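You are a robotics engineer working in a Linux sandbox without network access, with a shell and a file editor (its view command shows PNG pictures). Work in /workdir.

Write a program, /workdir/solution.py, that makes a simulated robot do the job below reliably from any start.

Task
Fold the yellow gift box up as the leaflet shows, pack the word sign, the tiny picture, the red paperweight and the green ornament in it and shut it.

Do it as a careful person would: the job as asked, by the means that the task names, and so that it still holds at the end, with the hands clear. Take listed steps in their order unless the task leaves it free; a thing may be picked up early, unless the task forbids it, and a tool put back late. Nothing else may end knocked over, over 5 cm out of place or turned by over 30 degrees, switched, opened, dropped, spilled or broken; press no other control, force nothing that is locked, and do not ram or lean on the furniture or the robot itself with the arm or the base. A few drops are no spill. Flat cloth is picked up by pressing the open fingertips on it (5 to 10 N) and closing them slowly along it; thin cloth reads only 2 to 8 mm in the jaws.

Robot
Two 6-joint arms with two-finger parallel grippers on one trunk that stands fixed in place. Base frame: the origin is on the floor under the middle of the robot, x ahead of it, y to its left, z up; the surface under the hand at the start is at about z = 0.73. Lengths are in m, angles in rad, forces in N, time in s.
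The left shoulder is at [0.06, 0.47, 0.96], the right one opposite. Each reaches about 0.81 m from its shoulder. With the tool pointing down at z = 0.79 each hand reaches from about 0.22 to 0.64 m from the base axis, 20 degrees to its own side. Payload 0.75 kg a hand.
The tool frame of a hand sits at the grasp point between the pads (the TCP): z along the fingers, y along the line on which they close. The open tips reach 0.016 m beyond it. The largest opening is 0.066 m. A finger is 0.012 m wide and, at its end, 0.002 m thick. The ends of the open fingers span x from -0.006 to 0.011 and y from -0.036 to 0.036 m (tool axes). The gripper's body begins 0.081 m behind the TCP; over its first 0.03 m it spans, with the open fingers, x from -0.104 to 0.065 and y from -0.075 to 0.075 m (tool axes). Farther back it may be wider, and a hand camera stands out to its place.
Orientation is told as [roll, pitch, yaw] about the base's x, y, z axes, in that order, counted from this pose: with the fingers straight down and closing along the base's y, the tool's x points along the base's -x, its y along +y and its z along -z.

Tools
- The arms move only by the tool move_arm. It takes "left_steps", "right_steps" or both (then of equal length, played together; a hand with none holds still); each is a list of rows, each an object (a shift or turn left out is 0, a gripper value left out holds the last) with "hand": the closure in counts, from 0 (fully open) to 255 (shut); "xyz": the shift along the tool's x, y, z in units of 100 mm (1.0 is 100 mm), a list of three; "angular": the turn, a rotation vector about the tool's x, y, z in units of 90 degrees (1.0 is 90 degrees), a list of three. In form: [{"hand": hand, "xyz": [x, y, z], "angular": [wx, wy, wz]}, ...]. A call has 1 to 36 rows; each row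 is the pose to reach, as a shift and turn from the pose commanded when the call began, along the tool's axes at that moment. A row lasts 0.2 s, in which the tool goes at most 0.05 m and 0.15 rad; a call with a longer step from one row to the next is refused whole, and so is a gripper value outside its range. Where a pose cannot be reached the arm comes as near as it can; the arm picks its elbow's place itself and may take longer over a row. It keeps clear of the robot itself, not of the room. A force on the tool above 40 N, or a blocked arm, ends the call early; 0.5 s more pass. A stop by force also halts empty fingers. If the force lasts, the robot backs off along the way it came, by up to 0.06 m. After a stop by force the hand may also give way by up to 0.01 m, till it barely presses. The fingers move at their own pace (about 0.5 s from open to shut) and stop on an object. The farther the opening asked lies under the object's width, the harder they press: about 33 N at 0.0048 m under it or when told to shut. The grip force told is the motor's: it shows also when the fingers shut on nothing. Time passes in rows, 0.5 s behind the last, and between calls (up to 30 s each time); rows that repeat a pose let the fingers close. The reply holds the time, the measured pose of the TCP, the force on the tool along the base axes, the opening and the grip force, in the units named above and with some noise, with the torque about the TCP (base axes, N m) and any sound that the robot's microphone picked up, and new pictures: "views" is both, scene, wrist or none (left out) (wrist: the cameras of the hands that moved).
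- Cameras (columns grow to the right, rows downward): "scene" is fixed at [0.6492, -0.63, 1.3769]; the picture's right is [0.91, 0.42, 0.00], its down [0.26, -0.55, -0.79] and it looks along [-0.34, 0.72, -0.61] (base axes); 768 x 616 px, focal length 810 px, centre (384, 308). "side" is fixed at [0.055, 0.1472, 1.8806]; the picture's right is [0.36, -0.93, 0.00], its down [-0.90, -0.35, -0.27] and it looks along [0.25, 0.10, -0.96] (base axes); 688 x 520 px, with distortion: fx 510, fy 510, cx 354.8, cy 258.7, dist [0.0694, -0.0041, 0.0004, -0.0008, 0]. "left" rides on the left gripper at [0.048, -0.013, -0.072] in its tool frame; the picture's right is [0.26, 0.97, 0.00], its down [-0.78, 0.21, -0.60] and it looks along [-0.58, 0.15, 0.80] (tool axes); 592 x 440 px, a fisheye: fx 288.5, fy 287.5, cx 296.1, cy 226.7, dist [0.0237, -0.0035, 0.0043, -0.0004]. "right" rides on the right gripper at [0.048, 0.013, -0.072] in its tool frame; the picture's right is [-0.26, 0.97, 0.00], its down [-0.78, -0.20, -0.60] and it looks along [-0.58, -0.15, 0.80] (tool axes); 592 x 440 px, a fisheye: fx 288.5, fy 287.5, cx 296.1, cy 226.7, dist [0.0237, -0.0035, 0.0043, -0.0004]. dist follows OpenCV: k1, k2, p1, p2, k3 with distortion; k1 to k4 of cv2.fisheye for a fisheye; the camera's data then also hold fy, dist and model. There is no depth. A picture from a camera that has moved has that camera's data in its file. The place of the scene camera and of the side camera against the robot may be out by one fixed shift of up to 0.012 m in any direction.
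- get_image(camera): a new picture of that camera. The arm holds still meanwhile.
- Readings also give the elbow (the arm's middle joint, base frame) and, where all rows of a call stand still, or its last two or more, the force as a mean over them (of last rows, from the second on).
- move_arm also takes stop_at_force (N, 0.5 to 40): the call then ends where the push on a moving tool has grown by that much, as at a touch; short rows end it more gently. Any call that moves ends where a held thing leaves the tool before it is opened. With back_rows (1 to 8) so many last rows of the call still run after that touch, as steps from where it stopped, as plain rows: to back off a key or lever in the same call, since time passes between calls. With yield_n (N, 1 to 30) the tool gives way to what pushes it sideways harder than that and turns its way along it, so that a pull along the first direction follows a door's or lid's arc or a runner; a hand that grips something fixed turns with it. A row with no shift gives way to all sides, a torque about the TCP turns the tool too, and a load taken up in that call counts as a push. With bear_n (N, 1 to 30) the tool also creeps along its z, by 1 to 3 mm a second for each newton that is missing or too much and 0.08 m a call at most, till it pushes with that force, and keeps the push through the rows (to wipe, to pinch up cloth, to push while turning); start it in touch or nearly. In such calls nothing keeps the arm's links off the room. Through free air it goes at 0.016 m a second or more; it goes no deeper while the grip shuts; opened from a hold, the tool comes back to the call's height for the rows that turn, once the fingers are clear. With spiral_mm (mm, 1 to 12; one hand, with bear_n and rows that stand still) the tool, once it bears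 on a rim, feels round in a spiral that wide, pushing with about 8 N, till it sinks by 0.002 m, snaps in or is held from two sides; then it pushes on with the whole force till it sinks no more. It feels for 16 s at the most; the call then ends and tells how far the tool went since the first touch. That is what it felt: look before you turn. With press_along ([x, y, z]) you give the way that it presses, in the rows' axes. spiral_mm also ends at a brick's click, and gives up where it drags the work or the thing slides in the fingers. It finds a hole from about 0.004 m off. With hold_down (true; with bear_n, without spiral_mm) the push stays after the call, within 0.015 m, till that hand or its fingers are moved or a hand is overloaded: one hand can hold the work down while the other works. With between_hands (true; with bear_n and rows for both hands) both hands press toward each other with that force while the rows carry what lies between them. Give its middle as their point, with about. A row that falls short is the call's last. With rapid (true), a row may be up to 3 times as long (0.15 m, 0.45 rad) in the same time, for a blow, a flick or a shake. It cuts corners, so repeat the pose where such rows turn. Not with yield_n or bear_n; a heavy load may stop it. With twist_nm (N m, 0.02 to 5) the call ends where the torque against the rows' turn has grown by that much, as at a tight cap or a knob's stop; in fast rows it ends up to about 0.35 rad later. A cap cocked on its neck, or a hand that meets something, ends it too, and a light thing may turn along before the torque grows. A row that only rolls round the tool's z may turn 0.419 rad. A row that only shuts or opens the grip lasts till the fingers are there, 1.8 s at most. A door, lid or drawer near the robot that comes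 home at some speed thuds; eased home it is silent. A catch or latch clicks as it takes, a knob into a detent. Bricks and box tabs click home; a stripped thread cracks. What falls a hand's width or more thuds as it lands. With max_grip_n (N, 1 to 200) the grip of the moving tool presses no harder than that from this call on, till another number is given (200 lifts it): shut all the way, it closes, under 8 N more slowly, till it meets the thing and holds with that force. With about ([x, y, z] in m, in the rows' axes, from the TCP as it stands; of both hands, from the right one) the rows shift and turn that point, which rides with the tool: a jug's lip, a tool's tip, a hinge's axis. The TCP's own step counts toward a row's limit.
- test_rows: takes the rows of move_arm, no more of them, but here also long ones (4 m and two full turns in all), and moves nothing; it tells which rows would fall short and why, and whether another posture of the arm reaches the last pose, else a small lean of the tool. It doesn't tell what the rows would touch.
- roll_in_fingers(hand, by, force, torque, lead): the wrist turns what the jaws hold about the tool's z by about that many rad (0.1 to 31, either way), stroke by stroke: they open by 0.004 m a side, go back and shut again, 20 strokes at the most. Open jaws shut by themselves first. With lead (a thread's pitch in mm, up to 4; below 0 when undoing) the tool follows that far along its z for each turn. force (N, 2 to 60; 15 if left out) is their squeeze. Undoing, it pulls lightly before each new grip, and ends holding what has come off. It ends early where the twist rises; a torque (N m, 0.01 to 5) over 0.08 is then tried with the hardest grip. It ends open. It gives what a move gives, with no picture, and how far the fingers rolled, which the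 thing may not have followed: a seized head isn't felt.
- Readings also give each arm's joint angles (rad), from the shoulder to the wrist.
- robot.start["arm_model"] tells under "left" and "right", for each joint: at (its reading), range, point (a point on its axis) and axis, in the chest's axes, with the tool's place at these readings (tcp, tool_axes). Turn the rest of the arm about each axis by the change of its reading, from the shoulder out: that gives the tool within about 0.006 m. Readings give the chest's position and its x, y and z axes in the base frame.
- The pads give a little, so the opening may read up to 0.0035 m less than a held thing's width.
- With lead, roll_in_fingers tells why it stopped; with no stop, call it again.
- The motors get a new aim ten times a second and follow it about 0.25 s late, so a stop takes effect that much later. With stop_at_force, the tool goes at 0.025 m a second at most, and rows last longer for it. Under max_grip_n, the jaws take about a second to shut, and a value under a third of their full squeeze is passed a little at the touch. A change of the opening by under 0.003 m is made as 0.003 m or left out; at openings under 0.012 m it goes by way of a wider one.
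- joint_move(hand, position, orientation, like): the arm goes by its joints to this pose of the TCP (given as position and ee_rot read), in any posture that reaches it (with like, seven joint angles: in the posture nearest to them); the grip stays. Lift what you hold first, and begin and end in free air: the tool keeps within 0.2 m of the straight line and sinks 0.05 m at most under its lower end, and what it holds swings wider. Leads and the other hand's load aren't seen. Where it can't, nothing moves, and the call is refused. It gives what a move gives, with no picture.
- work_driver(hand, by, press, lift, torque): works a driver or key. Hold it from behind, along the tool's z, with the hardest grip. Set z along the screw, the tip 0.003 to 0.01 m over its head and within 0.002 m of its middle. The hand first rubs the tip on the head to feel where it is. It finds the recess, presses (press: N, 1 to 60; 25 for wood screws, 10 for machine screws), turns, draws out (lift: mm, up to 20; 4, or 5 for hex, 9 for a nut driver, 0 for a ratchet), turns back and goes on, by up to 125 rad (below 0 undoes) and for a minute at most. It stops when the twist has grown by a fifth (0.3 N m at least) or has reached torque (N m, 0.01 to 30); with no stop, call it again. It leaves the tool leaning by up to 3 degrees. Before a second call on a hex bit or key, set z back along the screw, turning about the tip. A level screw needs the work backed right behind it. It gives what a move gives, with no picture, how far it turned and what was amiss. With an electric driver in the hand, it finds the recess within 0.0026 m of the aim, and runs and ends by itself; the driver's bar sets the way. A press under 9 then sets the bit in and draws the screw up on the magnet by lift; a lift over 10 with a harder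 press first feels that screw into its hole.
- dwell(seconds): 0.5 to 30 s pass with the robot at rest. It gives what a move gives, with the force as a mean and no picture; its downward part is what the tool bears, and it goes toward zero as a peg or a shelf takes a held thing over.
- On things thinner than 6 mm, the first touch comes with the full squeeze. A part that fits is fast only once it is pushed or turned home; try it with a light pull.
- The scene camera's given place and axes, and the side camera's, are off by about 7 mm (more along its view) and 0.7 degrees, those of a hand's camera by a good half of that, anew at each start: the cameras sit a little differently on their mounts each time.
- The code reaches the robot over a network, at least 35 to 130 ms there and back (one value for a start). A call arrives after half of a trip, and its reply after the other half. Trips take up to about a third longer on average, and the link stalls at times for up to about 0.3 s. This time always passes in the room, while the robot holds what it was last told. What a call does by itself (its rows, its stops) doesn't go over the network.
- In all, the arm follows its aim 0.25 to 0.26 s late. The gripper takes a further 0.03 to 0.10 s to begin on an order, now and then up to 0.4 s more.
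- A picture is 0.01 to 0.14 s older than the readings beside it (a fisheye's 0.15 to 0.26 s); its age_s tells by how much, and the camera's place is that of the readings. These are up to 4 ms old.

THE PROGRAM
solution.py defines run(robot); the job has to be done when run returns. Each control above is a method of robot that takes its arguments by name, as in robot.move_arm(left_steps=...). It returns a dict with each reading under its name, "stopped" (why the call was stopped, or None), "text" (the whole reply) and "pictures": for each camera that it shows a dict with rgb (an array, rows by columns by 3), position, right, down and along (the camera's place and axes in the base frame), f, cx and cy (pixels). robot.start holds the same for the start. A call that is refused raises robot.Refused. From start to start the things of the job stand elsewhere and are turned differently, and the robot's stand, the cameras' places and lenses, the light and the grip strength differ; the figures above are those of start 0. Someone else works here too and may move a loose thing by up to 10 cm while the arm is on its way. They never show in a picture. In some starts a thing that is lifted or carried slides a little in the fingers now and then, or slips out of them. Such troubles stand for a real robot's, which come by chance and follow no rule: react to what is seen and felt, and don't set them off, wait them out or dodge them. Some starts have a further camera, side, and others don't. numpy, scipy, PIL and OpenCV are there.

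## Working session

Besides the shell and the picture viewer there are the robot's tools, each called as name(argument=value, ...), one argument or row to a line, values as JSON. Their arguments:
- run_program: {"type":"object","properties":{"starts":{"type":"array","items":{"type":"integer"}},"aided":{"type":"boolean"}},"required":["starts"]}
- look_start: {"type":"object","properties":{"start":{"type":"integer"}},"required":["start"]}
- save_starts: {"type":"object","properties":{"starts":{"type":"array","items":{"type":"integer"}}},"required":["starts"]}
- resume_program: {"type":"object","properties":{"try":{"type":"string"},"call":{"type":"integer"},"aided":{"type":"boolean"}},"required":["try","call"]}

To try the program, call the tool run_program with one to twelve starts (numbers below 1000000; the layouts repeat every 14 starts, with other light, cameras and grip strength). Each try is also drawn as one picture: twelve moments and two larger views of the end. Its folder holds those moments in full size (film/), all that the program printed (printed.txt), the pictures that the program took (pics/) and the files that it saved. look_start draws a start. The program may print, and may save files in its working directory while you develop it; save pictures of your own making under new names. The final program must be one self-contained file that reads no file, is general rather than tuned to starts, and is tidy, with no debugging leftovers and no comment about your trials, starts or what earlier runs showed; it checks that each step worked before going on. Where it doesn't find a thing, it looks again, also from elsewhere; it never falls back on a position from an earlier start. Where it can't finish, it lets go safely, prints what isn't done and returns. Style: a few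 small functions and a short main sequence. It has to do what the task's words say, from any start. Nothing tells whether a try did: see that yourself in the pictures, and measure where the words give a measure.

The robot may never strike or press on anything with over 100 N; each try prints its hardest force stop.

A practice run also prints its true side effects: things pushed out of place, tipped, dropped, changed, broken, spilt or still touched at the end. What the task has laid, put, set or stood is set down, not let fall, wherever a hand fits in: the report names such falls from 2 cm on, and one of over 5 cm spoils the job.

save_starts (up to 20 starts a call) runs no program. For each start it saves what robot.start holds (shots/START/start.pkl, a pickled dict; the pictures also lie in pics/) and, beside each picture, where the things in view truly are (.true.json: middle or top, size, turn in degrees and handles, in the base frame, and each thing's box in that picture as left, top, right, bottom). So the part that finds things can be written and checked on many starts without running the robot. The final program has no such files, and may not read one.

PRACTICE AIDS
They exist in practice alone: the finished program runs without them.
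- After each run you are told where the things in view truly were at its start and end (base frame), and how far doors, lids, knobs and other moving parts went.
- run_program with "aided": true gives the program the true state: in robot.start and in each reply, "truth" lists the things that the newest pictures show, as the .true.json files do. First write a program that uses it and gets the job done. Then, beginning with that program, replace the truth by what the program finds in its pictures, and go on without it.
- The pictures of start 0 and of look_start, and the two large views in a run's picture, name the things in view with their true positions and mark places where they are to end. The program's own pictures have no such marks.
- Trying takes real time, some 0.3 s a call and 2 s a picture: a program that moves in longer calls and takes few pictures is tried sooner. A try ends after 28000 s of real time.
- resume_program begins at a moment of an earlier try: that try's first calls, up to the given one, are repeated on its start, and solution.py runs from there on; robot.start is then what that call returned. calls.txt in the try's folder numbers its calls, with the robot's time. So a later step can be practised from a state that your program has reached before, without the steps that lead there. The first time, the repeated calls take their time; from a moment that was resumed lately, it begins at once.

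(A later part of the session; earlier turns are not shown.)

```bash
cd /workdir; cat src/p4.py src/p5.py
```

```text
# ---------------------------------------------------------------- seeing the box

def sample(image, uv, outside=0.0):
    if image.ndim == 3:
        return np.stack([sample(layer, uv, outside) for layer in np.moveaxis(image, -1, 0)], -1)
    return map_coordinates(image, [uv[..., 1], uv[..., 0]], order=1, cval=outside)


def painted(shape, polygons):
    image = np.zeros(shape, np.uint8)
    for polygon in polygons:
        cv2.fillPoly(image, [np.int32(np.clip(polygon, -3e3, 3e3) * 8 + 0.5)], 1, shift=3)
    return image


def convex(points):
    return cv2.convexHull(np.float32(points))[:, 0]


def square(size):
    return np.ones((size, size), np.uint8)


class View:
    """A picture. In it, card is 1 on yellow card, -1 off it and 0 where it is too dark; clear is 0 on the robot's hands."""

    def __init__(self, picture, arms, arm=None):
        self.picture, self.arm = picture, arm
        u, _, v = np.linalg.svd(np.array([picture['right'], picture['down'], picture['along']]).T)
        self.told = pose(picture['position'], u @ v)
        if arm:
            self.q, self.held = arm.q, inv(arm.reading) @ self.told
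        self.smooth = gaussian_filter(np.float32(picture['rgb']), (0.7, 0.7, 0))
        self.mark_hands(arms)
        self.mark_card()
        self.mark_tones()

    def camera(self, errors=None):
        if not self.arm:
            return self.told
        offset, mount = (self.arm.offset, self.arm.mount) if errors is None else errors
        return self.arm.chain(self.q + offset)[0] @ twist(mount) @ self.held

    def project(self, points, camera=None):
        x, y, z = np.moveaxis(apply(inv(self.camera() if camera is None else camera), points), -1, 0)
        picture, k = self.picture, self.picture.get('dist')
        if picture.get('model') == 'fisheye':
            r = np.hypot(x, y) + 1e-12
            angle = np.minimum(np.arctan2(r, z), 1.75)
            u, v = np.array([x, y]) * angle * np.polyval([*k[::-1], 1], angle ** 2) / r
        else:
            u, v = np.array([x, y]) / np.maximum(z, 1e-3)
            if k is not None:
                u, v = np.array([u, v]) * np.polyval([k[4], k[1], k[0], 1], np.minimum(u * u + v * v, 2))
        return np.stack([picture['cx'] + picture['f'] * u, picture['cy'] + picture.get('fy', picture['f']) * v], -1)

    def mark_hands(self, arms):
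        ahead = inv(self.camera())
        parts = [part[apply(ahead, part)[:, 2] > 0.005] for arm in arms for part in arm.hull()[:2 if arm is self.arm else 4]]
        hidden = painted(self.smooth.shape[:2], [convex(self.project(part)) for part in parts if len(part)])
        self.clear = 1.0 - cv2.dilate(hidden, square(13))

    def mark_card(self):
        red, green, blue = np.moveaxis(self.smooth + 8, -1, 0)
        self.yellow, warm = np.log(green / blue), np.log(red / green)
        tint = self.yellow - warm
        bright = tint[green > 0.75 * np.percentile(green, 90)]
        wood = np.median(np.r_[0.1, bright[(bright > 0) & (bright < 0.27)]])
        card = np.median(np.r_[0.6, bright[bright > wood + 0.12]])
        self.card = np.where((tint > wood + np.clip(0.45 * (card - wood), 0.07, 0.22)) & (warm > -0.1), 1.0, -1.0) * (green > 62)
        near = cv2.dilate(np.uint8(self.card > 0), square(11)) * self.clear
        light = np.log(self.smooth + 20)
        self.slopes = [np.stack(np.gradient(layer)[::-1], -1) * near[..., None]
                       for layer in (light[..., 1] / 0.025, (light[..., 1] - light[..., 2]) / 0.02)]

    def mark_tones(self):
        """Redness, blueness and brightness, with the table's wood as the standard."""
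        red, green, blue = np.moveaxis(np.log(self.smooth + 12), -1, 0)
        tones = np.stack([red - green, blue - green, green], -1)
        wood = (self.card < 0) & (red > blue) & (np.abs(red - green - 0.1) < 0.2)
        wood &= green >= np.median(np.r_[0, green[wood]])
        self.tones = tones - np.median(np.vstack([tones[wood], (0.14, -0.2, 5.3)]), 0) + (0.14, -0.2, 0)

    def outline(self):
        """Points on the outline of the card, and their outward normals."""
        slope = np.stack(np.gradient(self.yellow)[::-1], -1)
        size = norm(slope, axis=-1)
        v, u = np.nonzero((size > 0.02) & (self.card != 0))
        p, n, peak = np.c_[u, v], -slope[v, u] / size[v, u, None], size[v, u]
        before, after = sample(size, p - n), sample(size, p + n)
        keep = (peak >= before) & (peak > after) & (sample(self.card, p - 3 * n) > 0.9)
        keep &= (sample(self.card, p + 3 * n) < -0.9) & (sample(self.card, p + 5 * n) < -0.9)
        p = p + n * (0.5 * (before - after) / np.minimum(before - 2 * peak + after, -1e-6))[:, None]
        return p[keep][::3], n[keep][::3]

    def cover(self, box):
        return painted(self.card.shape, [self.project(face) for face in box.faces()]).astype(float)

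    def edges(self, box):
        """The edge points of the box that should show: their numbers, pixels and normals."""
        points, real = box.edges()
        uv = self.project(points)
        along = self.project(box.edges(1.0)[0]) - uv
        size = norm(along, axis=1)
        index = np.nonzero(real & box.in_sight(self.camera()[:3, 3], points) & (sample(self.clear, uv) > 0.5) & (size > 0.15))[0]
        return index, uv[index], along[index, ::-1] * (1, -1) / size[index, None]

    def evidence(self, uv, normals, reach):
        """How much each pixel along the normals looks like an edge, from 0 to 1."""
        line = uv[:, None] + np.arange(-reach, reach + 1)[:, None] * normals[:, None]
        size = np.sqrt(sum((sample(slope, line) * normals[:, None]).sum(-1) ** 2 for slope in self.slopes))
        return (size / np.hypot(1, maximum_filter1d(size, 7))) ** 2

    def support(self, box):
        """How much the picture bears out each edge point that should show, from 0 to 1."""
        return self.evidence(*self.edges(box)[1:], 4)[:, 3:6].max(1)


def ground(cell):
    x, y = np.meshgrid(np.arange(-0.1, 0.95, cell), np.arange(-0.65, 0.75, cell))
    return np.stack([x, y, np.full_like(x, TABLE)], -1)


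def search(box, views, yaws):
    """The place, anywhere on the table, where the box best covers the card in the views."""
    grid, best = ground(0.005), (-np.inf, box)
    seen = [np.float32(sample(view.card * view.clear, view.project(grid))) for view in views]
    for yaw in yaws:
        score, faces = 0, box.at(box.x, box.y, yaw).faces()
        for view, card in zip(views, seen):
            eye = view.camera()[:3, 3]
            shadows = [eye + (face - eye) * (TABLE - eye[2]) / np.minimum(face[:, 2:] - eye[2], -0.03) for face in faces]
            shape = painted((131, 131), [(shadow[:, :2] - (box.x, box.y)) / 0.005 + 65 for shadow in shadows])
            score = score + cv2.filter2D(card, -1, np.float32(shape), borderType=cv2.BORDER_CONSTANT)
        if score.max() > best[0]:
            best = score.max(), box.at(*grid.reshape(-1, 3)[score.argmax(), :2], yaw)
    return best[1]


def pair_outlines(box, view, found, radius):
    """Matches points found on the card's outline with edge points of the box: their numbers, the pixels and the normals."""
    index, uv, normals = view.edges(box)
    cover = view.cover(box)
    ahead, behind = (sample(cover, uv + s * normals, 1) for s in (2, -2))
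    outer = (np.minimum(ahead, behind) < 0.3) & (np.abs(ahead - behind) > 0.5)
    normals = (normals * np.sign(behind - ahead)[:, None])[outer]
    reach = 2.5 * radius + 8
    miss, k = cKDTree(np.c_[uv[outer], normals * reach]).query(np.c_[found[0], found[1] * reach])
    return index[outer][k[miss < reach]], found[0][miss < reach], normals[k[miss < reach]]


def calibrate(box, views, arms, radii):
    """Fits the flat blank's place and the arms' errors to its outline in the views. Gives it and the share of points that fit."""
    sigma = np.r_[0.01, 0.01, 3, ([0.01, 0.02, 0.02, 0.04, 0.04, 0.04] + [0.004] * 3 + [0.007] * 3) * len(arms)]
    mean = np.r_[box.x, box.y, box.yaw, np.zeros(12 * len(arms))]
    x = np.r_[0, 0, 0, np.ravel([(arm.offset, arm.mount) for arm in arms])] / sigma
    outlines = [view.outline() for view in views]

    def unpack(x):
        values = mean + x * sigma
        return box.at(*values[:3]), dict(zip(arms, values[3:].reshape(-1, 2, 6)))

    def misses(x):
        blank, errors = unpack(x)
        points = blank.edges()[0]
        return np.concatenate([((view.project(points[index], view.camera(errors[view.arm])) - uv) * normals).sum(1)
                               for view, (index, uv, normals) in zip(views, pairs)])

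    for radius in radii:
        pairs = [pair_outlines(unpack(x)[0], view, found, radius) for view, found in zip(views, outlines)]
        for _ in range(3):
            r = misses(x)
            J = np.array([misses(x + 1e-3 * step) - r for step in np.eye(len(x))]).T / 1e-3
            weight = 1 / (1 + (2 * r / radius) ** 2) / (1.5 * radius) ** 2
            x = x - np.linalg.solve(J.T @ (J * weight[:, None]) + np.eye(len(x)), J.T @ (weight * r) + x)
        for arm, errors in unpack(x)[1].items():
            arm.offset, arm.mount = errors
    good = np.abs(misses(x)) < 1.5
    return unpack(x)[0], good.sum() / max(len(good), 100 * len(views))


def track(box, views, creases=(), spreads=(1, 0.5, 0.15)):
    """The place near the box's, and the angles of these creases, that put its edges best on those in the views."""
    sigma = np.r_[0.012, 0.012, 3, [12] * len(creases)]
    mean = np.r_[box.x, box.y, box.yaw, [box.angles[name] for name in creases]]
    x, random = np.zeros(len(sigma)), np.random.default_rng(0)

    def made(x):
        values = mean + x * sigma
        return box.at(*values[:3]).bent(dict(zip(creases, values[3:])))

    for spread in spreads:
        reach, nudged = int(8 + 50 * spread), np.array([made(x + 0.02 * step).edges()[0] for step in np.eye(len(x))])
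        shown = [(view, *view.edges(made(x))) for view in views]
        J = np.hstack([((view.project(nudged[:, index]) - uv) * normals).sum(-1) / 0.02 for view, index, uv, normals in shown])
        evidence = np.vstack([view.evidence(uv, normals, reach) for view, _, uv, normals in shown])
        centre, scatter = np.zeros(len(x)), np.eye(len(x)) * spread ** 2
        for blur in np.geomspace(max(5 * spread, 1), 0.7, 7):
            steps = random.multivariate_normal(centre, scatter, 600)
            table = np.pad(gaussian_filter1d(evidence, blur), ((0, 0), (1, 1)))
            score = table[np.arange(len(table)), np.clip(steps @ J + reach + 1.5, 0, 2 * reach + 2).astype(int)].sum(1)
            best = steps[np.argsort(2 / blur * ((x + steps) ** 2).sum(1) - score)[:40]]
            centre, scatter = best.mean(0), np.cov(best.T) * 1.3 + 1e-6 * np.eye(len(x))
        x = x + centre
    return made(x)


def agreement(box, views):
    """How well the box explains the views: its edges lie on edges, and it covers the card."""
    return sum((view.support(box) - 0.4).sum() + (view.cover(box) * view.card * view.clear).sum() / 120 for view in views)


def certainty(box, views):
    """The share of the box's edges that the views bear out."""
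    support = np.concatenate([view.support(box) for view in views])
    return support.sum() / max(len(support), 200)


def recognise(box, views, likely):
    """The box's place near where it was, and the angles of some creases, which have likely values, as the views show them."""
    box = track(box, views)
    for _ in range(3):
        before = box
        for name, values in likely.items():
            angles = np.r_[box.angles[name], max(min(values) - 55, -90 if 'ear' in name else -15):min(max(values) + 40, 125):5]
            box = box.bent({name: max(angles, key=lambda a: agreement(box.bent({name: a}), views) - np.abs(a - values).min() / 6)})
        box = track(box, views, list(likely), (0.5, 0.15))
        if gap(before.T, box.T)[0] < 0.003:
            break
    return box


class Table:
    """The table from above: its top, the board with the gifts, and points on that and on anything tall."""

    def __init__(self, views):
        self.grid, layers = ground(0.005), []
        for view in views:
            uv, rays = view.project(self.grid), apply(inv(view.camera()), self.grid)
            shown = (sample(view.clear, uv) > 0.5) & (rays[..., 2] > 0.42 * norm(rays, axis=-1))
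            layers.append(np.ma.array(sample(view.tones, uv), mask=np.dstack([~shown] * 3)))
        _, blue, light = np.moveaxis(np.ma.median(np.ma.stack(layers), 0).filled(-9), -1, 0)
        top = max(self.patches((blue < -0.12) & (light > -0.6)), key=np.count_nonzero, default=light > -9)
        inside = (self.depth(top) > 7) & (self.grid[..., 0] > SHELF[0] + 0.03)
        tall = self.patches(inside & (blue > -0.12) & (light > -0.35))
        board = min(self.patches(inside & (light < -0.4)), key=lambda patch: abs(patch.sum() - 1700), default=top & False)
        self.margin, self.free, self.board = self.depth(top), -self.depth(np.any([board, *tall], 0)), self.grid[board]
        self.low = [self.board + Z * 0.008, self.grid[self.depth(board) > 17] + Z * 0.033]
        self.tall = [self.grid[patch & (self.depth(patch) < 6)][::2] + Z * z for patch in tall for z in np.arange(0, 0.33, 0.012)]

    @staticmethod
    def patches(mask):
        """The larger connected parts of a mask, filled out to convex ones."""
        count, labels = cv2.connectedComponents(cv2.morphologyEx(np.uint8(mask), cv2.MORPH_OPEN, square(3)))
        parts = [np.argwhere(labels == k)[:, ::-1] for k in range(1, count)]
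        return [painted(mask.shape, [convex(part)]) > 0 for part in parts if len(part) > 150]

    @staticmethod
    def depth(patch):
        """How far (mm) each cell lies inside a patch; below zero outside it."""
        return 5 * (distance_transform_edt(patch) - distance_transform_edt(~patch))

    def room_for(self, box):
        """The room (mm) that the box has there, from the table's edge, the things on it and the shelf."""
        corners = box.point(np.insert(PANELS['base'].outline, 2, 0, 1))
        rooms = [sample(layer, (points - self.grid[0, 0])[:, :2] / 0.005).min() for layer, points in ((self.margin, corners), (self.free, box.edges()[0]))]
        return min(*rooms, (box.standing()[:, 0].min(initial=1) - SHELF[0] + 0.015) * 1000)


# ---------------------------------------------------------------- seeing the gifts

Gift = namedtuple('Gift', 'length width height symmetry slot parts')
TONES = dict(red=(0.77, -0.09, -0.98), green=(-0.44, -0.37, -0.39), blue=(-0.18, 0.26, -0.59), white=(0.05, -0.08, -0.15),
             brown=(0.21, -0.15, -0.97), black=(-0.1, -0.13, -0.88), tan=(0.22, -0.33, -0.44), shade=(0.22, -0.31, -0.81),
             pink=(0.5, -0.06, -0.4))
BOARD = 9.0


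def lump(colour, x, y, foot, top, low, high, corners=4):
    """A part of a gift: its colour and its corners, from its half sizes at the foot and at the top."""
    angles = np.arange(0.5, corners) * 360 / corners
    ring = np.c_[cos(angles), sin(angles)] / cos(180 / corners)
    return colour, np.vstack([np.insert(ring * size + (x, y), 2, z, 1) for size, z in ((foot, low), (top, high))])


GIFTS = {
    'word sign': Gift(84, 26, 22, 180, (-21, -26), [lump('brown', 0, 0, (42, 13), (42, 13), 0, 12)]
                      + [lump('white', x, 0, 9, 6.5, 12, 22) for x in (-28.5, -9.5, 9.5, 28.5)]),
    'tiny picture': Gift(52, 52, 19, 180, (-30, 26), [lump('tan', 0, 0, 26, 26, 0, 19), lump('shade', 0, 0, 21, 21, 18, 19)]
                         + [lump('white' if x == y else 'blue', x, y, 8, 6.5, 10, 16) for x, y in product((-9.5, 9.5), repeat=2)]),
    'red paperweight': Gift(36, 36, 24, 90, (45, -20), [lump('red', 0, 0, 18, 13.5, 0, 24), lump('pink', 0, 0, 13.5, 13.5, 23, 24)]),
    'green ornament': Gift(46, 46, 22, 15, (36, 30), [lump('green', 0, 0, 23, 23, 0, 12, 24), lump('black', 0, 0, 9, 6.5, 12, 22)])}


class Place(Frame):
    """Where a gift stands, how high (mm) its foot is, and how well a picture bore that out, from 0 to 1."""

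    def __init__(self, x, y, yaw=0, floor=BOARD, score=0):
        super().__init__(x, y, yaw)
        self.floor, self.score = floor, score

    def solid(self, gift):
        """Points on the edges and faces of the gift."""
        return self.point(np.vstack([np.linspace(a, b, 12) for _, corners in gift.parts for a, b in product(corners[::1 + len(corners) // 24], repeat=2)])
                          + Z * self.floor)


def stencil(gift, yaw, eye, cell, half):
    """The gift as it is seen from the eye (mm from its foot): 1 around it, and from 2 on its colours."""
    colours, labels = list(dict(gift.parts)), np.zeros((2 * half + 1,) * 2, np.uint8)
    for colour, corners in gift.parts:
        corners = corners @ turn(Z, yaw).T
        corners = eye + (corners - eye) * (15 - eye[2]) / (corners[:, 2:] - eye[2])
        labels[painted(labels.shape, [convex(corners[:, :2] / cell + half)]) > 0] = 2 + colours.index(colour)
    return labels + ((cv2.distanceTransform(np.uint8(labels == 0), cv2.DIST_L2, 3) * cell <= 6) & (labels == 0))


def match(view, gift, near, reach, cell, yaws):
    """The place within reach (mm) of another where the gift best explains the view, and the tone around it."""
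    frame, half, weights = Frame(near.x, near.y, 0), int(64 / cell), (1, 1, 0.25)
    steps = np.arange(-half - int(reach / cell), half + int(reach / cell) + 1) * cell
    grid = frame.point(np.stack(np.broadcast_arrays(steps, steps[:, None], near.floor + 15), -1))
    uv = view.project(grid)
    shown = sample(view.clear, uv) > 0.5
    tones = sample(view.tones, uv) * shown[..., None]
    image, best = np.float32(np.dstack([tones, tones ** 2 @ weights, shown])), (Place(near.x, near.y), np.zeros(3))
    expected = np.array([TONES[colour] for colour in dict(gift.parts)])[:, None, None]
    for yaw in yaws:
        labels = stencil(gift, yaw, frame.local(view.camera()[:3, 3]) - Z * near.floor, cell, half)
        sums = np.array([cv2.filter2D(image, -1, np.float32(labels == k))[half:-half, half:-half] for k in range(1, len(expected) + 2)])
        counts, whole = sums[..., 4] + 1, sums.sum(0)
        means, size = sums[..., :3] / counts[..., None], counts.sum(0)
        plain = whole[..., :3] ** 2 @ weights / size
        explained = ((means ** 2 @ weights * counts).sum(0) - plain) / (whole[..., 3] - plain + 0.02 * size)
        off = np.min([(((means[1:] - expected * depth) / (0.45, 0.45, 1.2)) ** 2).sum(-1).mean(0) for depth in (1, 0.6)], 0)
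        score = explained * np.exp(-off / 2) * np.minimum(1, size / np.count_nonzero(labels) / 0.8)
        at = np.unravel_index(score.argmax(), score.shape)
        if score[at] > best[0].score:
            best = Place(*grid[half:, half:][at][:2], yaw, near.floor, score[at]), means[0][at]
    return best


def spot_gift(view, gift, near, reach):
    """Finds a gift within reach (mm) of a place. The tone around it tells whether it stands on card, wood or the board."""
    place, (_, blue, light) = match(view, gift, near, reach, 2, range(0, gift.symmetry, 15))
    place.floor = CARD if blue < -0.42 else 0 if light > -0.35 else BOARD
    for reach, cell, step in ((12, 1, 4), (4, 0.5, 1.5)):
        place = match(view, gift, place, reach, cell, place.yaw + step * np.arange(-2, 3))[0]
    return place
```

```bash
cd /workdir; cat src/p6.py
```

```text
# ---------------------------------------------------------------- moving about and looking

# Ways to look at a point: the camera's height, and the hand's tilt, swing and roll.
SURVEY = [(0.25, 5, 0, 0), (0.18, 0, 50, 15), (0.17, 10, -50, -15), (0.16, 0, 0, 25), (0.16, 15, 20, -25), (0.16, 0, -20, 0)]
LOOKS = [(0.22, 5, 0, 0), (0.18, 28, 20, 0), (0.3, 10, -25, 0), (0.3, 20, 25, 0), (0.34, 0, 0, 0)]
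Hold = namedtuple('Hold', 'worth arm pose finger hull')


def vantage(arm, target, height, tilt, swing, roll):
    """The tool's pose from which the hand's camera sees the target well."""
    outward = unit((target - arm.shoulder) * (1, 1, 0))
    R = turn(outward, roll) @ lean(turn(Z, swing) @ outward, tilt)
    ray = R @ (-sin(18), 0, cos(18))
    T = pose(target + ray * height / ray[2] - R @ (0.048, 0, -0.072), R)
    wrist = backed(T, 200)[:3, 3] - arm.shoulder
    beyond = max(0, norm(wrist[:2]) - np.sqrt(0.575 ** 2 - wrist[2] ** 2))
    return moved(T, -unit(wrist * (1, 1, 0)) * beyond * 1000)


class Job(Rig):
    """The robot, with what it knows of the box, the table and the gifts, and the hold that it has on the box."""

    def __init__(self, robot):
        super().__init__(robot)
        self.box, self.table, self.around, self.gifts, self.hold = Box(0.35, 0.1, 0, {}), None, [], {}, None

    def fly(self, arm, T, grip=None, rest=1):
        """Goes to a pose by the joints, in an arch where that keeps the hand clearer of everything."""
        if arm.astray:
            self.regain(arm)
        things = cloud(self.box.standing(), *self.around, *self.other(arm).hull())
        start, end = arm.q + arm.offset, arm.joints(T)
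        shares = np.linspace(0, 1, int(max(np.abs(end - start).max() / 0.09, gap(arm.pose, T)[0] / 0.035)) + 2)[1:]
        routes = []
        for height in (0, 40, 80, 130):
            route = [moved(arm.chain(start + (end - start) * t)[0], Z * height * min(1, 4 * t, 4 - 4 * t)) for t in shares]
            hulls, room = arm.sweep(route, arm.opening)
            if hulls is not None:
                room = min(30, room + 20, distance(things, hulls), (hulls[..., 2].min() - TABLE) * 1000)
            routes.append((room - height / 50, route))
        room, route = max(routes, key=lambda option: option[0])
        if 0 <= room < 6:
            raise Trouble('the %s hand has no free way' % arm.name)
        self.go(arm, *route, step=45, grip=grip, rest=rest)

    def park(self, arm):
        T = pose([0.3, -0.3 * arm.side, 0.98], DOWN)
        if max(gap(arm.pose, T)) > 0.05:
            self.fly(arm, T)

    def descend(self, arm, T, grip, slanting=False):
        """Comes to 5 mm short of a pose, from above or along the fingers."""
        short = [backed(T, mm) if slanting else moved(T, Z * mm) for mm in (75, 20, 5)]
        self.fly(arm, short[0], grip)
        self.go(arm, short[1])
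        self.go(arm, short[2], step=5)

    def rise(self, arm, mm=70):
        T = arm.pose
        self.go(arm, T, step=6, rest=0)
        self.go(arm, moved(T, Z * mm), step=20)

    def skim(self, arm, poses, forces, grip, finger):
        """Feels for the table and takes a fingertip through the poses a hair above it. Gives the lift (mm) that this took."""
        self.descend(arm, poses[0], grip)
        self.bear(arm, [moved(poses[0], Z * h) for h in (3, 1, 0, -1)], [-Z * f for f in (0, 0, 1, 2)], finger)
        floor = arm.point(finger)[2]
        for lift in np.arange(-0.8, 3, 0.4):
            self.bear(arm, [moved(poses[0], Z * lift)], [0 * Z])
            if arm.point(finger)[2] > floor + 0.0004:
                break
        for T, force in zip(poses[1:], forces):
            self.bear(arm, [moved(T, Z * lift)], [force], finger)
            lift += np.clip(1.2 - (arm.point(finger)[2] - floor) * 1000 + (arm.force > 25), -0.7, 1) / 2
        return lift

    def press(self, hold, force, against=0):
        """Presses the base down with a fingertip, and holds against what the other hand will do."""
        self.hold = hold
        self.descend(hold.arm, hold.pose, 0)
        steps = (3, 0, 0), (1, 0, 0), (0, 0.2, 0), (0, 0.5, 0), (0, 0.8, 0), (0, 1, 0), (0, 1, 0.5), (0, 1, 1)
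        self.bear(hold.arm, [moved(hold.pose, Z * h) for h, _, _ in steps], [against * u - Z * force * t for _, t, u in steps], hold.finger)

    def clamp(self, arm, T, opening=46):
        """Takes card by its faces."""
        self.descend(arm, T, opening, slanting=True)
        self.go(arm, T, step=3)
        self.go(arm, T, grip=0, rest=3, free=False)
        if not 0.7 < arm.opening < 14:
            raise Trouble('the %s hand missed the card' % arm.name)

    def pinch(self, hold):
        """Takes hold of a wall. As each pinch works the front wall's tabs up in their slots, they are pressed home first."""
        if self.box.angles['front'] > 75:
            finger = toe(hold.pose)
            height = self.box.local(apply(hold.pose, finger / 1000))[2]
            self.press(hold._replace(pose=moved(hold.pose, self.box.way(Y + Z * (43 - height))), finger=finger), 12)
            self.rise(hold.arm, 30)
        self.hold = hold
        self.clamp(hold.arm, hold.pose)

    def weigh_down(self, force):
        self.bear(self.hold.arm, [self.hold.pose] * 3, [-Z * force * share / 3 for share in (1, 2, 3)])

    def work(self, arm, poses, forces, finger=TIP):
        """Moves a hand against the forces, while the other one weighs the box down and holds against them."""
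        other = self.hold.arm
        orders = {arm: arm.orders(poses, forces, finger),
                  other: other.orders([self.hold.pose] * len(poses), [-force * (1, 1, 0) - Z * 14 for force in forces])}
        self.play({hand: Q + Q[-1:] for hand, Q in orders.items()})

    def withdraw(self, arm):
        """Opens the jaws off any card, draws the hand back along its fingers and parks it."""
        if arm.astray:
            self.regain(arm)
        T = arm.pose
        if T[2, 3] < TABLE + 0.2:
            self.go(arm, T, grip=max(arm.opening + 8, 30) if arm.opening > 0.7 else 0, rest=2, free=False)
            ways = backed(T, 70), moved(T, Z * 70), moved(T, Z * 60 + unit(arm.shoulder - T[:3, 3]) * 25), T
            self.go(arm, max(ways, key=lambda away: arm.sweep([away], 30)[1] > 0))
        self.park(arm)

    def let_go(self):
        """Takes both hands off the box, the one that holds it last."""
        holder, self.hold = self.hold and self.hold.arm, None
        for arm in sorted(self.arms, key=lambda arm: arm is holder):
            self.withdraw(arm)

    def snap(self, arm):
        return View(self.call('get_image', camera=arm.name)['pictures'][arm.name], self.arms, arm)

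    def look(self, arm, target, *way):
        self.fly(arm, vantage(arm, target, *way), OPEN, rest=2)
        return self.snap(arm)

    def overview(self):
        """Views from the fixed cameras."""
        cameras = [name for name in self.robot.start['pictures'] if name not in HANDS]
        return [View(self.call('get_image', camera=name)['pictures'][name], self.arms) for name in cameras]

    def survey(self):
        """Finds the flat blank and what stands around it, and learns the arms' errors from views of it."""
        for _ in range(3):
            self.let_go()
            self.box, views = search(self.box, self.overview(), range(-180, 180, 4)), []
            for arm in self.arms:
                arm.offset, arm.mount = np.zeros((2, 6))
                for way in SURVEY:
                    views.append(self.look(arm, self.box.point(-Y * 30 * arm.side), *way))
                    if len(views) == 1:
                        self.box = search(self.box, views, self.box.yaw + np.arange(-12, 13, 3))
                    radii = (40, 30, 20, 12, 6, 3, 2) if way is SURVEY[0] else (20, 10, 5, 2)
                    self.box, share = calibrate(self.box, views, self.arms[:self.arms.index(arm) + 1], radii)
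                self.park(arm)
            if share > 0.85:
                self.table = Table(views)
                self.around = self.table.tall + self.table.low
                return
        raise Trouble('the flat box is not to be seen')

    def observe(self, expected={}):
        """Looks where the box is now and how far these creases are folded, from more sides if that is in doubt."""
        spot = np.mean([PANELS[name].outline.mean(0) for name in expected or ['base']], 0) / 2
        free = [arm for arm in self.arms if not self.hold or arm is not self.hold.arm]
        views, likely = [], {name: (angle, self.box.angles[name]) for name, angle in expected.items()}
        for arm, way in zip(free * 5, LOOKS):
            try:
                views.append(self.look(arm, self.box.point((*spot, 20)), *way))
            except Trouble:
                continue
            if len(free) > 1:
                self.park(arm)
            if len(views) < 2:
                continue
            guesses = [self.box.bent(expected), self.box][:1 + bool(expected)]
            found = [recognise(guess, views, likely) for guess in guesses]
            if max(certainty(box, views) for box in found) < 0.75:
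                found += [recognise(search(guess, views, guess.yaw + np.arange(-60, 61, 4)), views, likely) for guess in guesses]
            box = max(found, key=lambda box: agreement(box, views))
            if certainty(box, views) > 0.62:
                self.box = box
                return
        raise Trouble('the box is not to be made out')


# ---------------------------------------------------------------- planning

Plan = namedtuple('Plan', 'worth arm choice hold')
# Points about which the flat blank can be turned, and points of its edge that can be pushed, with the way into it.
PIVOTS = [(x, y) for x in (-105, -50, 0, 50, 105) for y in (-90, -45, 0, 45, 90, 150, 210)] + [(-60, -135), (0, -135), (60, -135)]
PUSHES = [(x * s, y, way * (s, 1, 1)) for s in (1, -1) for x, y, way in ((112.5, 190, -X), (82, -138, -X), (50, 273, -Y), (48, -157.4, Y))]


def presses(job, box, arm, spots):
    """The ways for an arm to press the base down at one of the spots."""
    things, outward = cloud(box.standing(), *job.around), -box.local(arm.shoulder) * (1, 1, 0)
    for (rank, spot), tilt, swing, spin in product(enumerate(spots), (10, 25, 40), (0, -35, 35, -70, 70), (0, -45, 45, 90)):
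        R = lean(turn(Z, swing) @ outward, tilt) @ turn(Z, spin)
        T = box.tool((*spot, CARD), R, toe(R))
        hulls, room = arm.sweep([T, moved(T, Z * 75)], 0)
        if room > 3:
            cost = rank + tilt / 15 + abs(swing) / 70 + abs(spin) / 90
            yield Hold(min(room, 25, 2 * distance(things, hulls)) - cost, arm, T, toe(R), hulls[0])


def astride(box, name, spot, into, flip, cant=0):
    """The tool's pose with the fingertips on both faces of a panel at a spot, entered along a direction in the panel."""
    M = folded(box.angles)[name]
    return box.tool(apply(M, (*spot, CARD / 2)), M[:3, :3] @ aim(into, np.cross(into, Z) * flip) @ turn(Y, cant), TIP)


def pinches(job, box, arm, spots, angles, moves=(np.eye(4),)):
    """The ways for an arm to pinch a wall at one of the spots, (wall, x, y), and of the angles, and to make these moves with it."""
    things = cloud(box.standing(('left side', 'right side', 'front', 'top', 'inner', 'left front ear', 'right front ear')), *job.around)
    for (rank, (name, *spot)), angle, flip, cant in product(enumerate(spots), angles, (1, -1), (0, -20, 20, -35, 35, -50, 50)):
        T = astride(box.bent({name: angle}), name, spot, -PANELS[name].way, flip, cant)
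        T = moved(T, box.way(Y * 3.5 * (name == 'front')))
        hulls, room = arm.sweep([moved(T, Z * 90), backed(T, 60)] + [move @ T for move in moves], 30)
        if room > 3:
            yield Hold(min(room, 25, 2 * distance(things, hulls)) - rank - abs(cant) / 15 - (angle - angles[0]) / 3, arm, T, TIP, hulls[2])


def plan(job, options, holds, spared=()):
    """Picks an arm, one of the options (cost, choice, poses, opening) for it and a hold for the other arm, with most room."""
    things, best = cloud(*job.around, *spared), Plan(0, None, None, None)
    for arm in job.arms:
        ways = []
        for cost, choice, poses, opening in options:
            hulls, room = arm.sweep(poses, opening)
            if room - cost > best.worth:
                ways.append((min(room, 25, 2 * distance(things, hulls)) - cost, choice, hulls))
        other = job.other(arm)
        grips = sorted(holds(other) if ways else [], key=lambda hold: -hold.worth)
        for worth, choice, hulls in sorted(ways, key=lambda way: -way[0])[:12]:
            swept = cloud(*hulls)
            for hold in grips:
                bonus = (worth + hold.worth) / 10
                if min(worth, hold.worth) + bonus <= best.worth:
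                    break
                room = min(worth, hold.worth, distance(swept, hold.hull) - 12)
                if room > 0 and room + bonus > best.worth:
                    best = Plan(room + bonus, arm, choice, hold)
    return best


def route_to(job, goal):
    """Places for the box on its way to a goal, clear of the things on the table."""
    box, routes = job.box, []
    start, change = np.array([box.x, box.y, box.yaw]), np.array([goal.x - box.x, goal.y - box.y, goal.yaw - box.yaw])
    for x, y in product((0, -0.03, 0.03), (0, 0.03, -0.03, 0.06)):
        route = [box.at(*start + change * t + np.array([x, y, 0]) * sin(180 * t)) for t in np.linspace(0, 1, 7)]
        routes.append((min(15, *map(job.table.room_for, route[1:])) - 50 * np.hypot(x, y), route))
    return max(routes, key=lambda option: option[0])[1]


def carry(job, goal):
    """Slides the box towards a goal by a wall, as far as one grip reaches."""
    box, route = job.box, route_to(job, goal)
    spots, angles = [(name, 104 * side_of(name), y) for y in (0, 20, -20) for name in SIDES if box.angles[name] > 60], (88, 96)
    if box.angles['front'] > 75:
        spots, angles = [('front', x, -92) for x in (0, 30, -30)], [90]
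    for last in range(len(route), 1, -1):
        moves = [place.T @ inv(box.T) for place in route[:last]]
        holds = [hold for arm in job.arms for hold in pinches(job, box, arm, spots, angles, moves)]
        if holds:
            break
    else:
        raise Trouble('the box cannot be moved')
    hold = max(holds, key=lambda hold: hold.worth)
    job.pinch(hold)
    job.go(hold.arm, *[moved(move @ hold.pose, Z * 2) for move in moves], moves[-1] @ hold.pose, step=10, free=False)
    job.box = route[last - 1]


def swivelled(box, pivot, degrees):
    place = Frame(box.x, box.y, box.yaw + degrees)
    return box.at(*(box.point((*pivot, 0)) - place.way((*pivot, 0)) / 1000)[:2], place.yaw)


def plan_swivel(job, goal):
    """The way to turn the flat blank about one fingertip, pushing an edge with another, that ends nearest a goal."""
    box = job.box
    routes = [(pivot, [swivelled(box, pivot, a) for a in np.linspace(0, angle, 13)])
              for pivot, angle in product(PIVOTS, np.r_[-50:-5:6, 8:51:6])]
    routes.sort(key=lambda option: norm(np.divide(gap(option[1][-1].T, goal.T), (0.1, 1))))
    for pivot, route in routes:
        if min(map(job.table.room_for, route[::3])) < min(8, job.table.room_for(box) - 3):
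            continue
        options = []
        for (x, y, inward), tilt, spin in product(PUSHES, (30, 20), (0, 90, -90, 180)):
            R, lever = lean(-inward, tilt) @ turn(Z, spin), np.cross((x - pivot[0], y - pivot[1], 0), inward)[2]
            tips = [(box, (x, y, 0) - inward * 12)] + [(place, (x, y, 0) - inward * 2) for place in route]
            poses = [place.tool(tip, R, toe(R)) for place, tip in tips]
            if lever * np.sign(route[-1].yaw - box.yaw) > 120:
                options.append(((30 - tilt) / 2, (route, poses, inward, toe(R)), poses[::4] + poses[-1:], 0))
        found = plan(job, options, lambda arm: presses(job, box, arm, [pivot]))
        if found.worth > 8:
            return found
    raise Trouble('the flat box cannot be turned')


def swivel(job, goal):
    """Turns the flat blank towards a goal. The pushing fingertip trails its hand, so that it cannot dig into the table."""
    _, arm, (route, poses, inward, finger), hold = plan_swivel(job, goal)
    job.press(hold, 10)
    job.skim(arm, poses, [place.way(inward * 2) for place in route], 0, finger)
    job.go(arm, moved(arm.pose, route[-1].way(Z * 3 - inward * 8)), step=4, free=False)
    job.rise(arm)
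    job.box = route[-1]


def settle(job, planner, station, enough=np.inf):
    """Gives a step's plan. Unless the hands have enough room as it is, the box is first brought to a station, or near it."""
    shifts = product((0, -15, 15, -30, 30), (0, 15, -15, 30, -30), (0, 7, -7, 14, -14))
    goals = [(norm((x, y, 2.5 * yaw)), job.box.at(*np.add(station, (x / 1000, y / 1000, yaw)))) for x, y, yaw in shifts]
    goals.sort(key=lambda option: option[0] + 3 * max(0, 15 - job.table.room_for(option[1])))
    goal = next((goal for least in (8, 0) for _, goal in goals[:60] if planner(goal).worth > least), None)
    for moves in range(5 if goal else 0):
        found, near = planner(job.box), norm(np.divide(gap(job.box.T, goal.T), (0.012, 0.06))) < 1 + moves / 2
        if found.worth > (0 if near else enough):
            return found
        (carry if max(job.box.angles[name] for name in SIDES) > 60 else swivel)(job, goal)
        job.let_go()
        job.observe()
    raise Trouble('there is no place where both hands reach the box')
```

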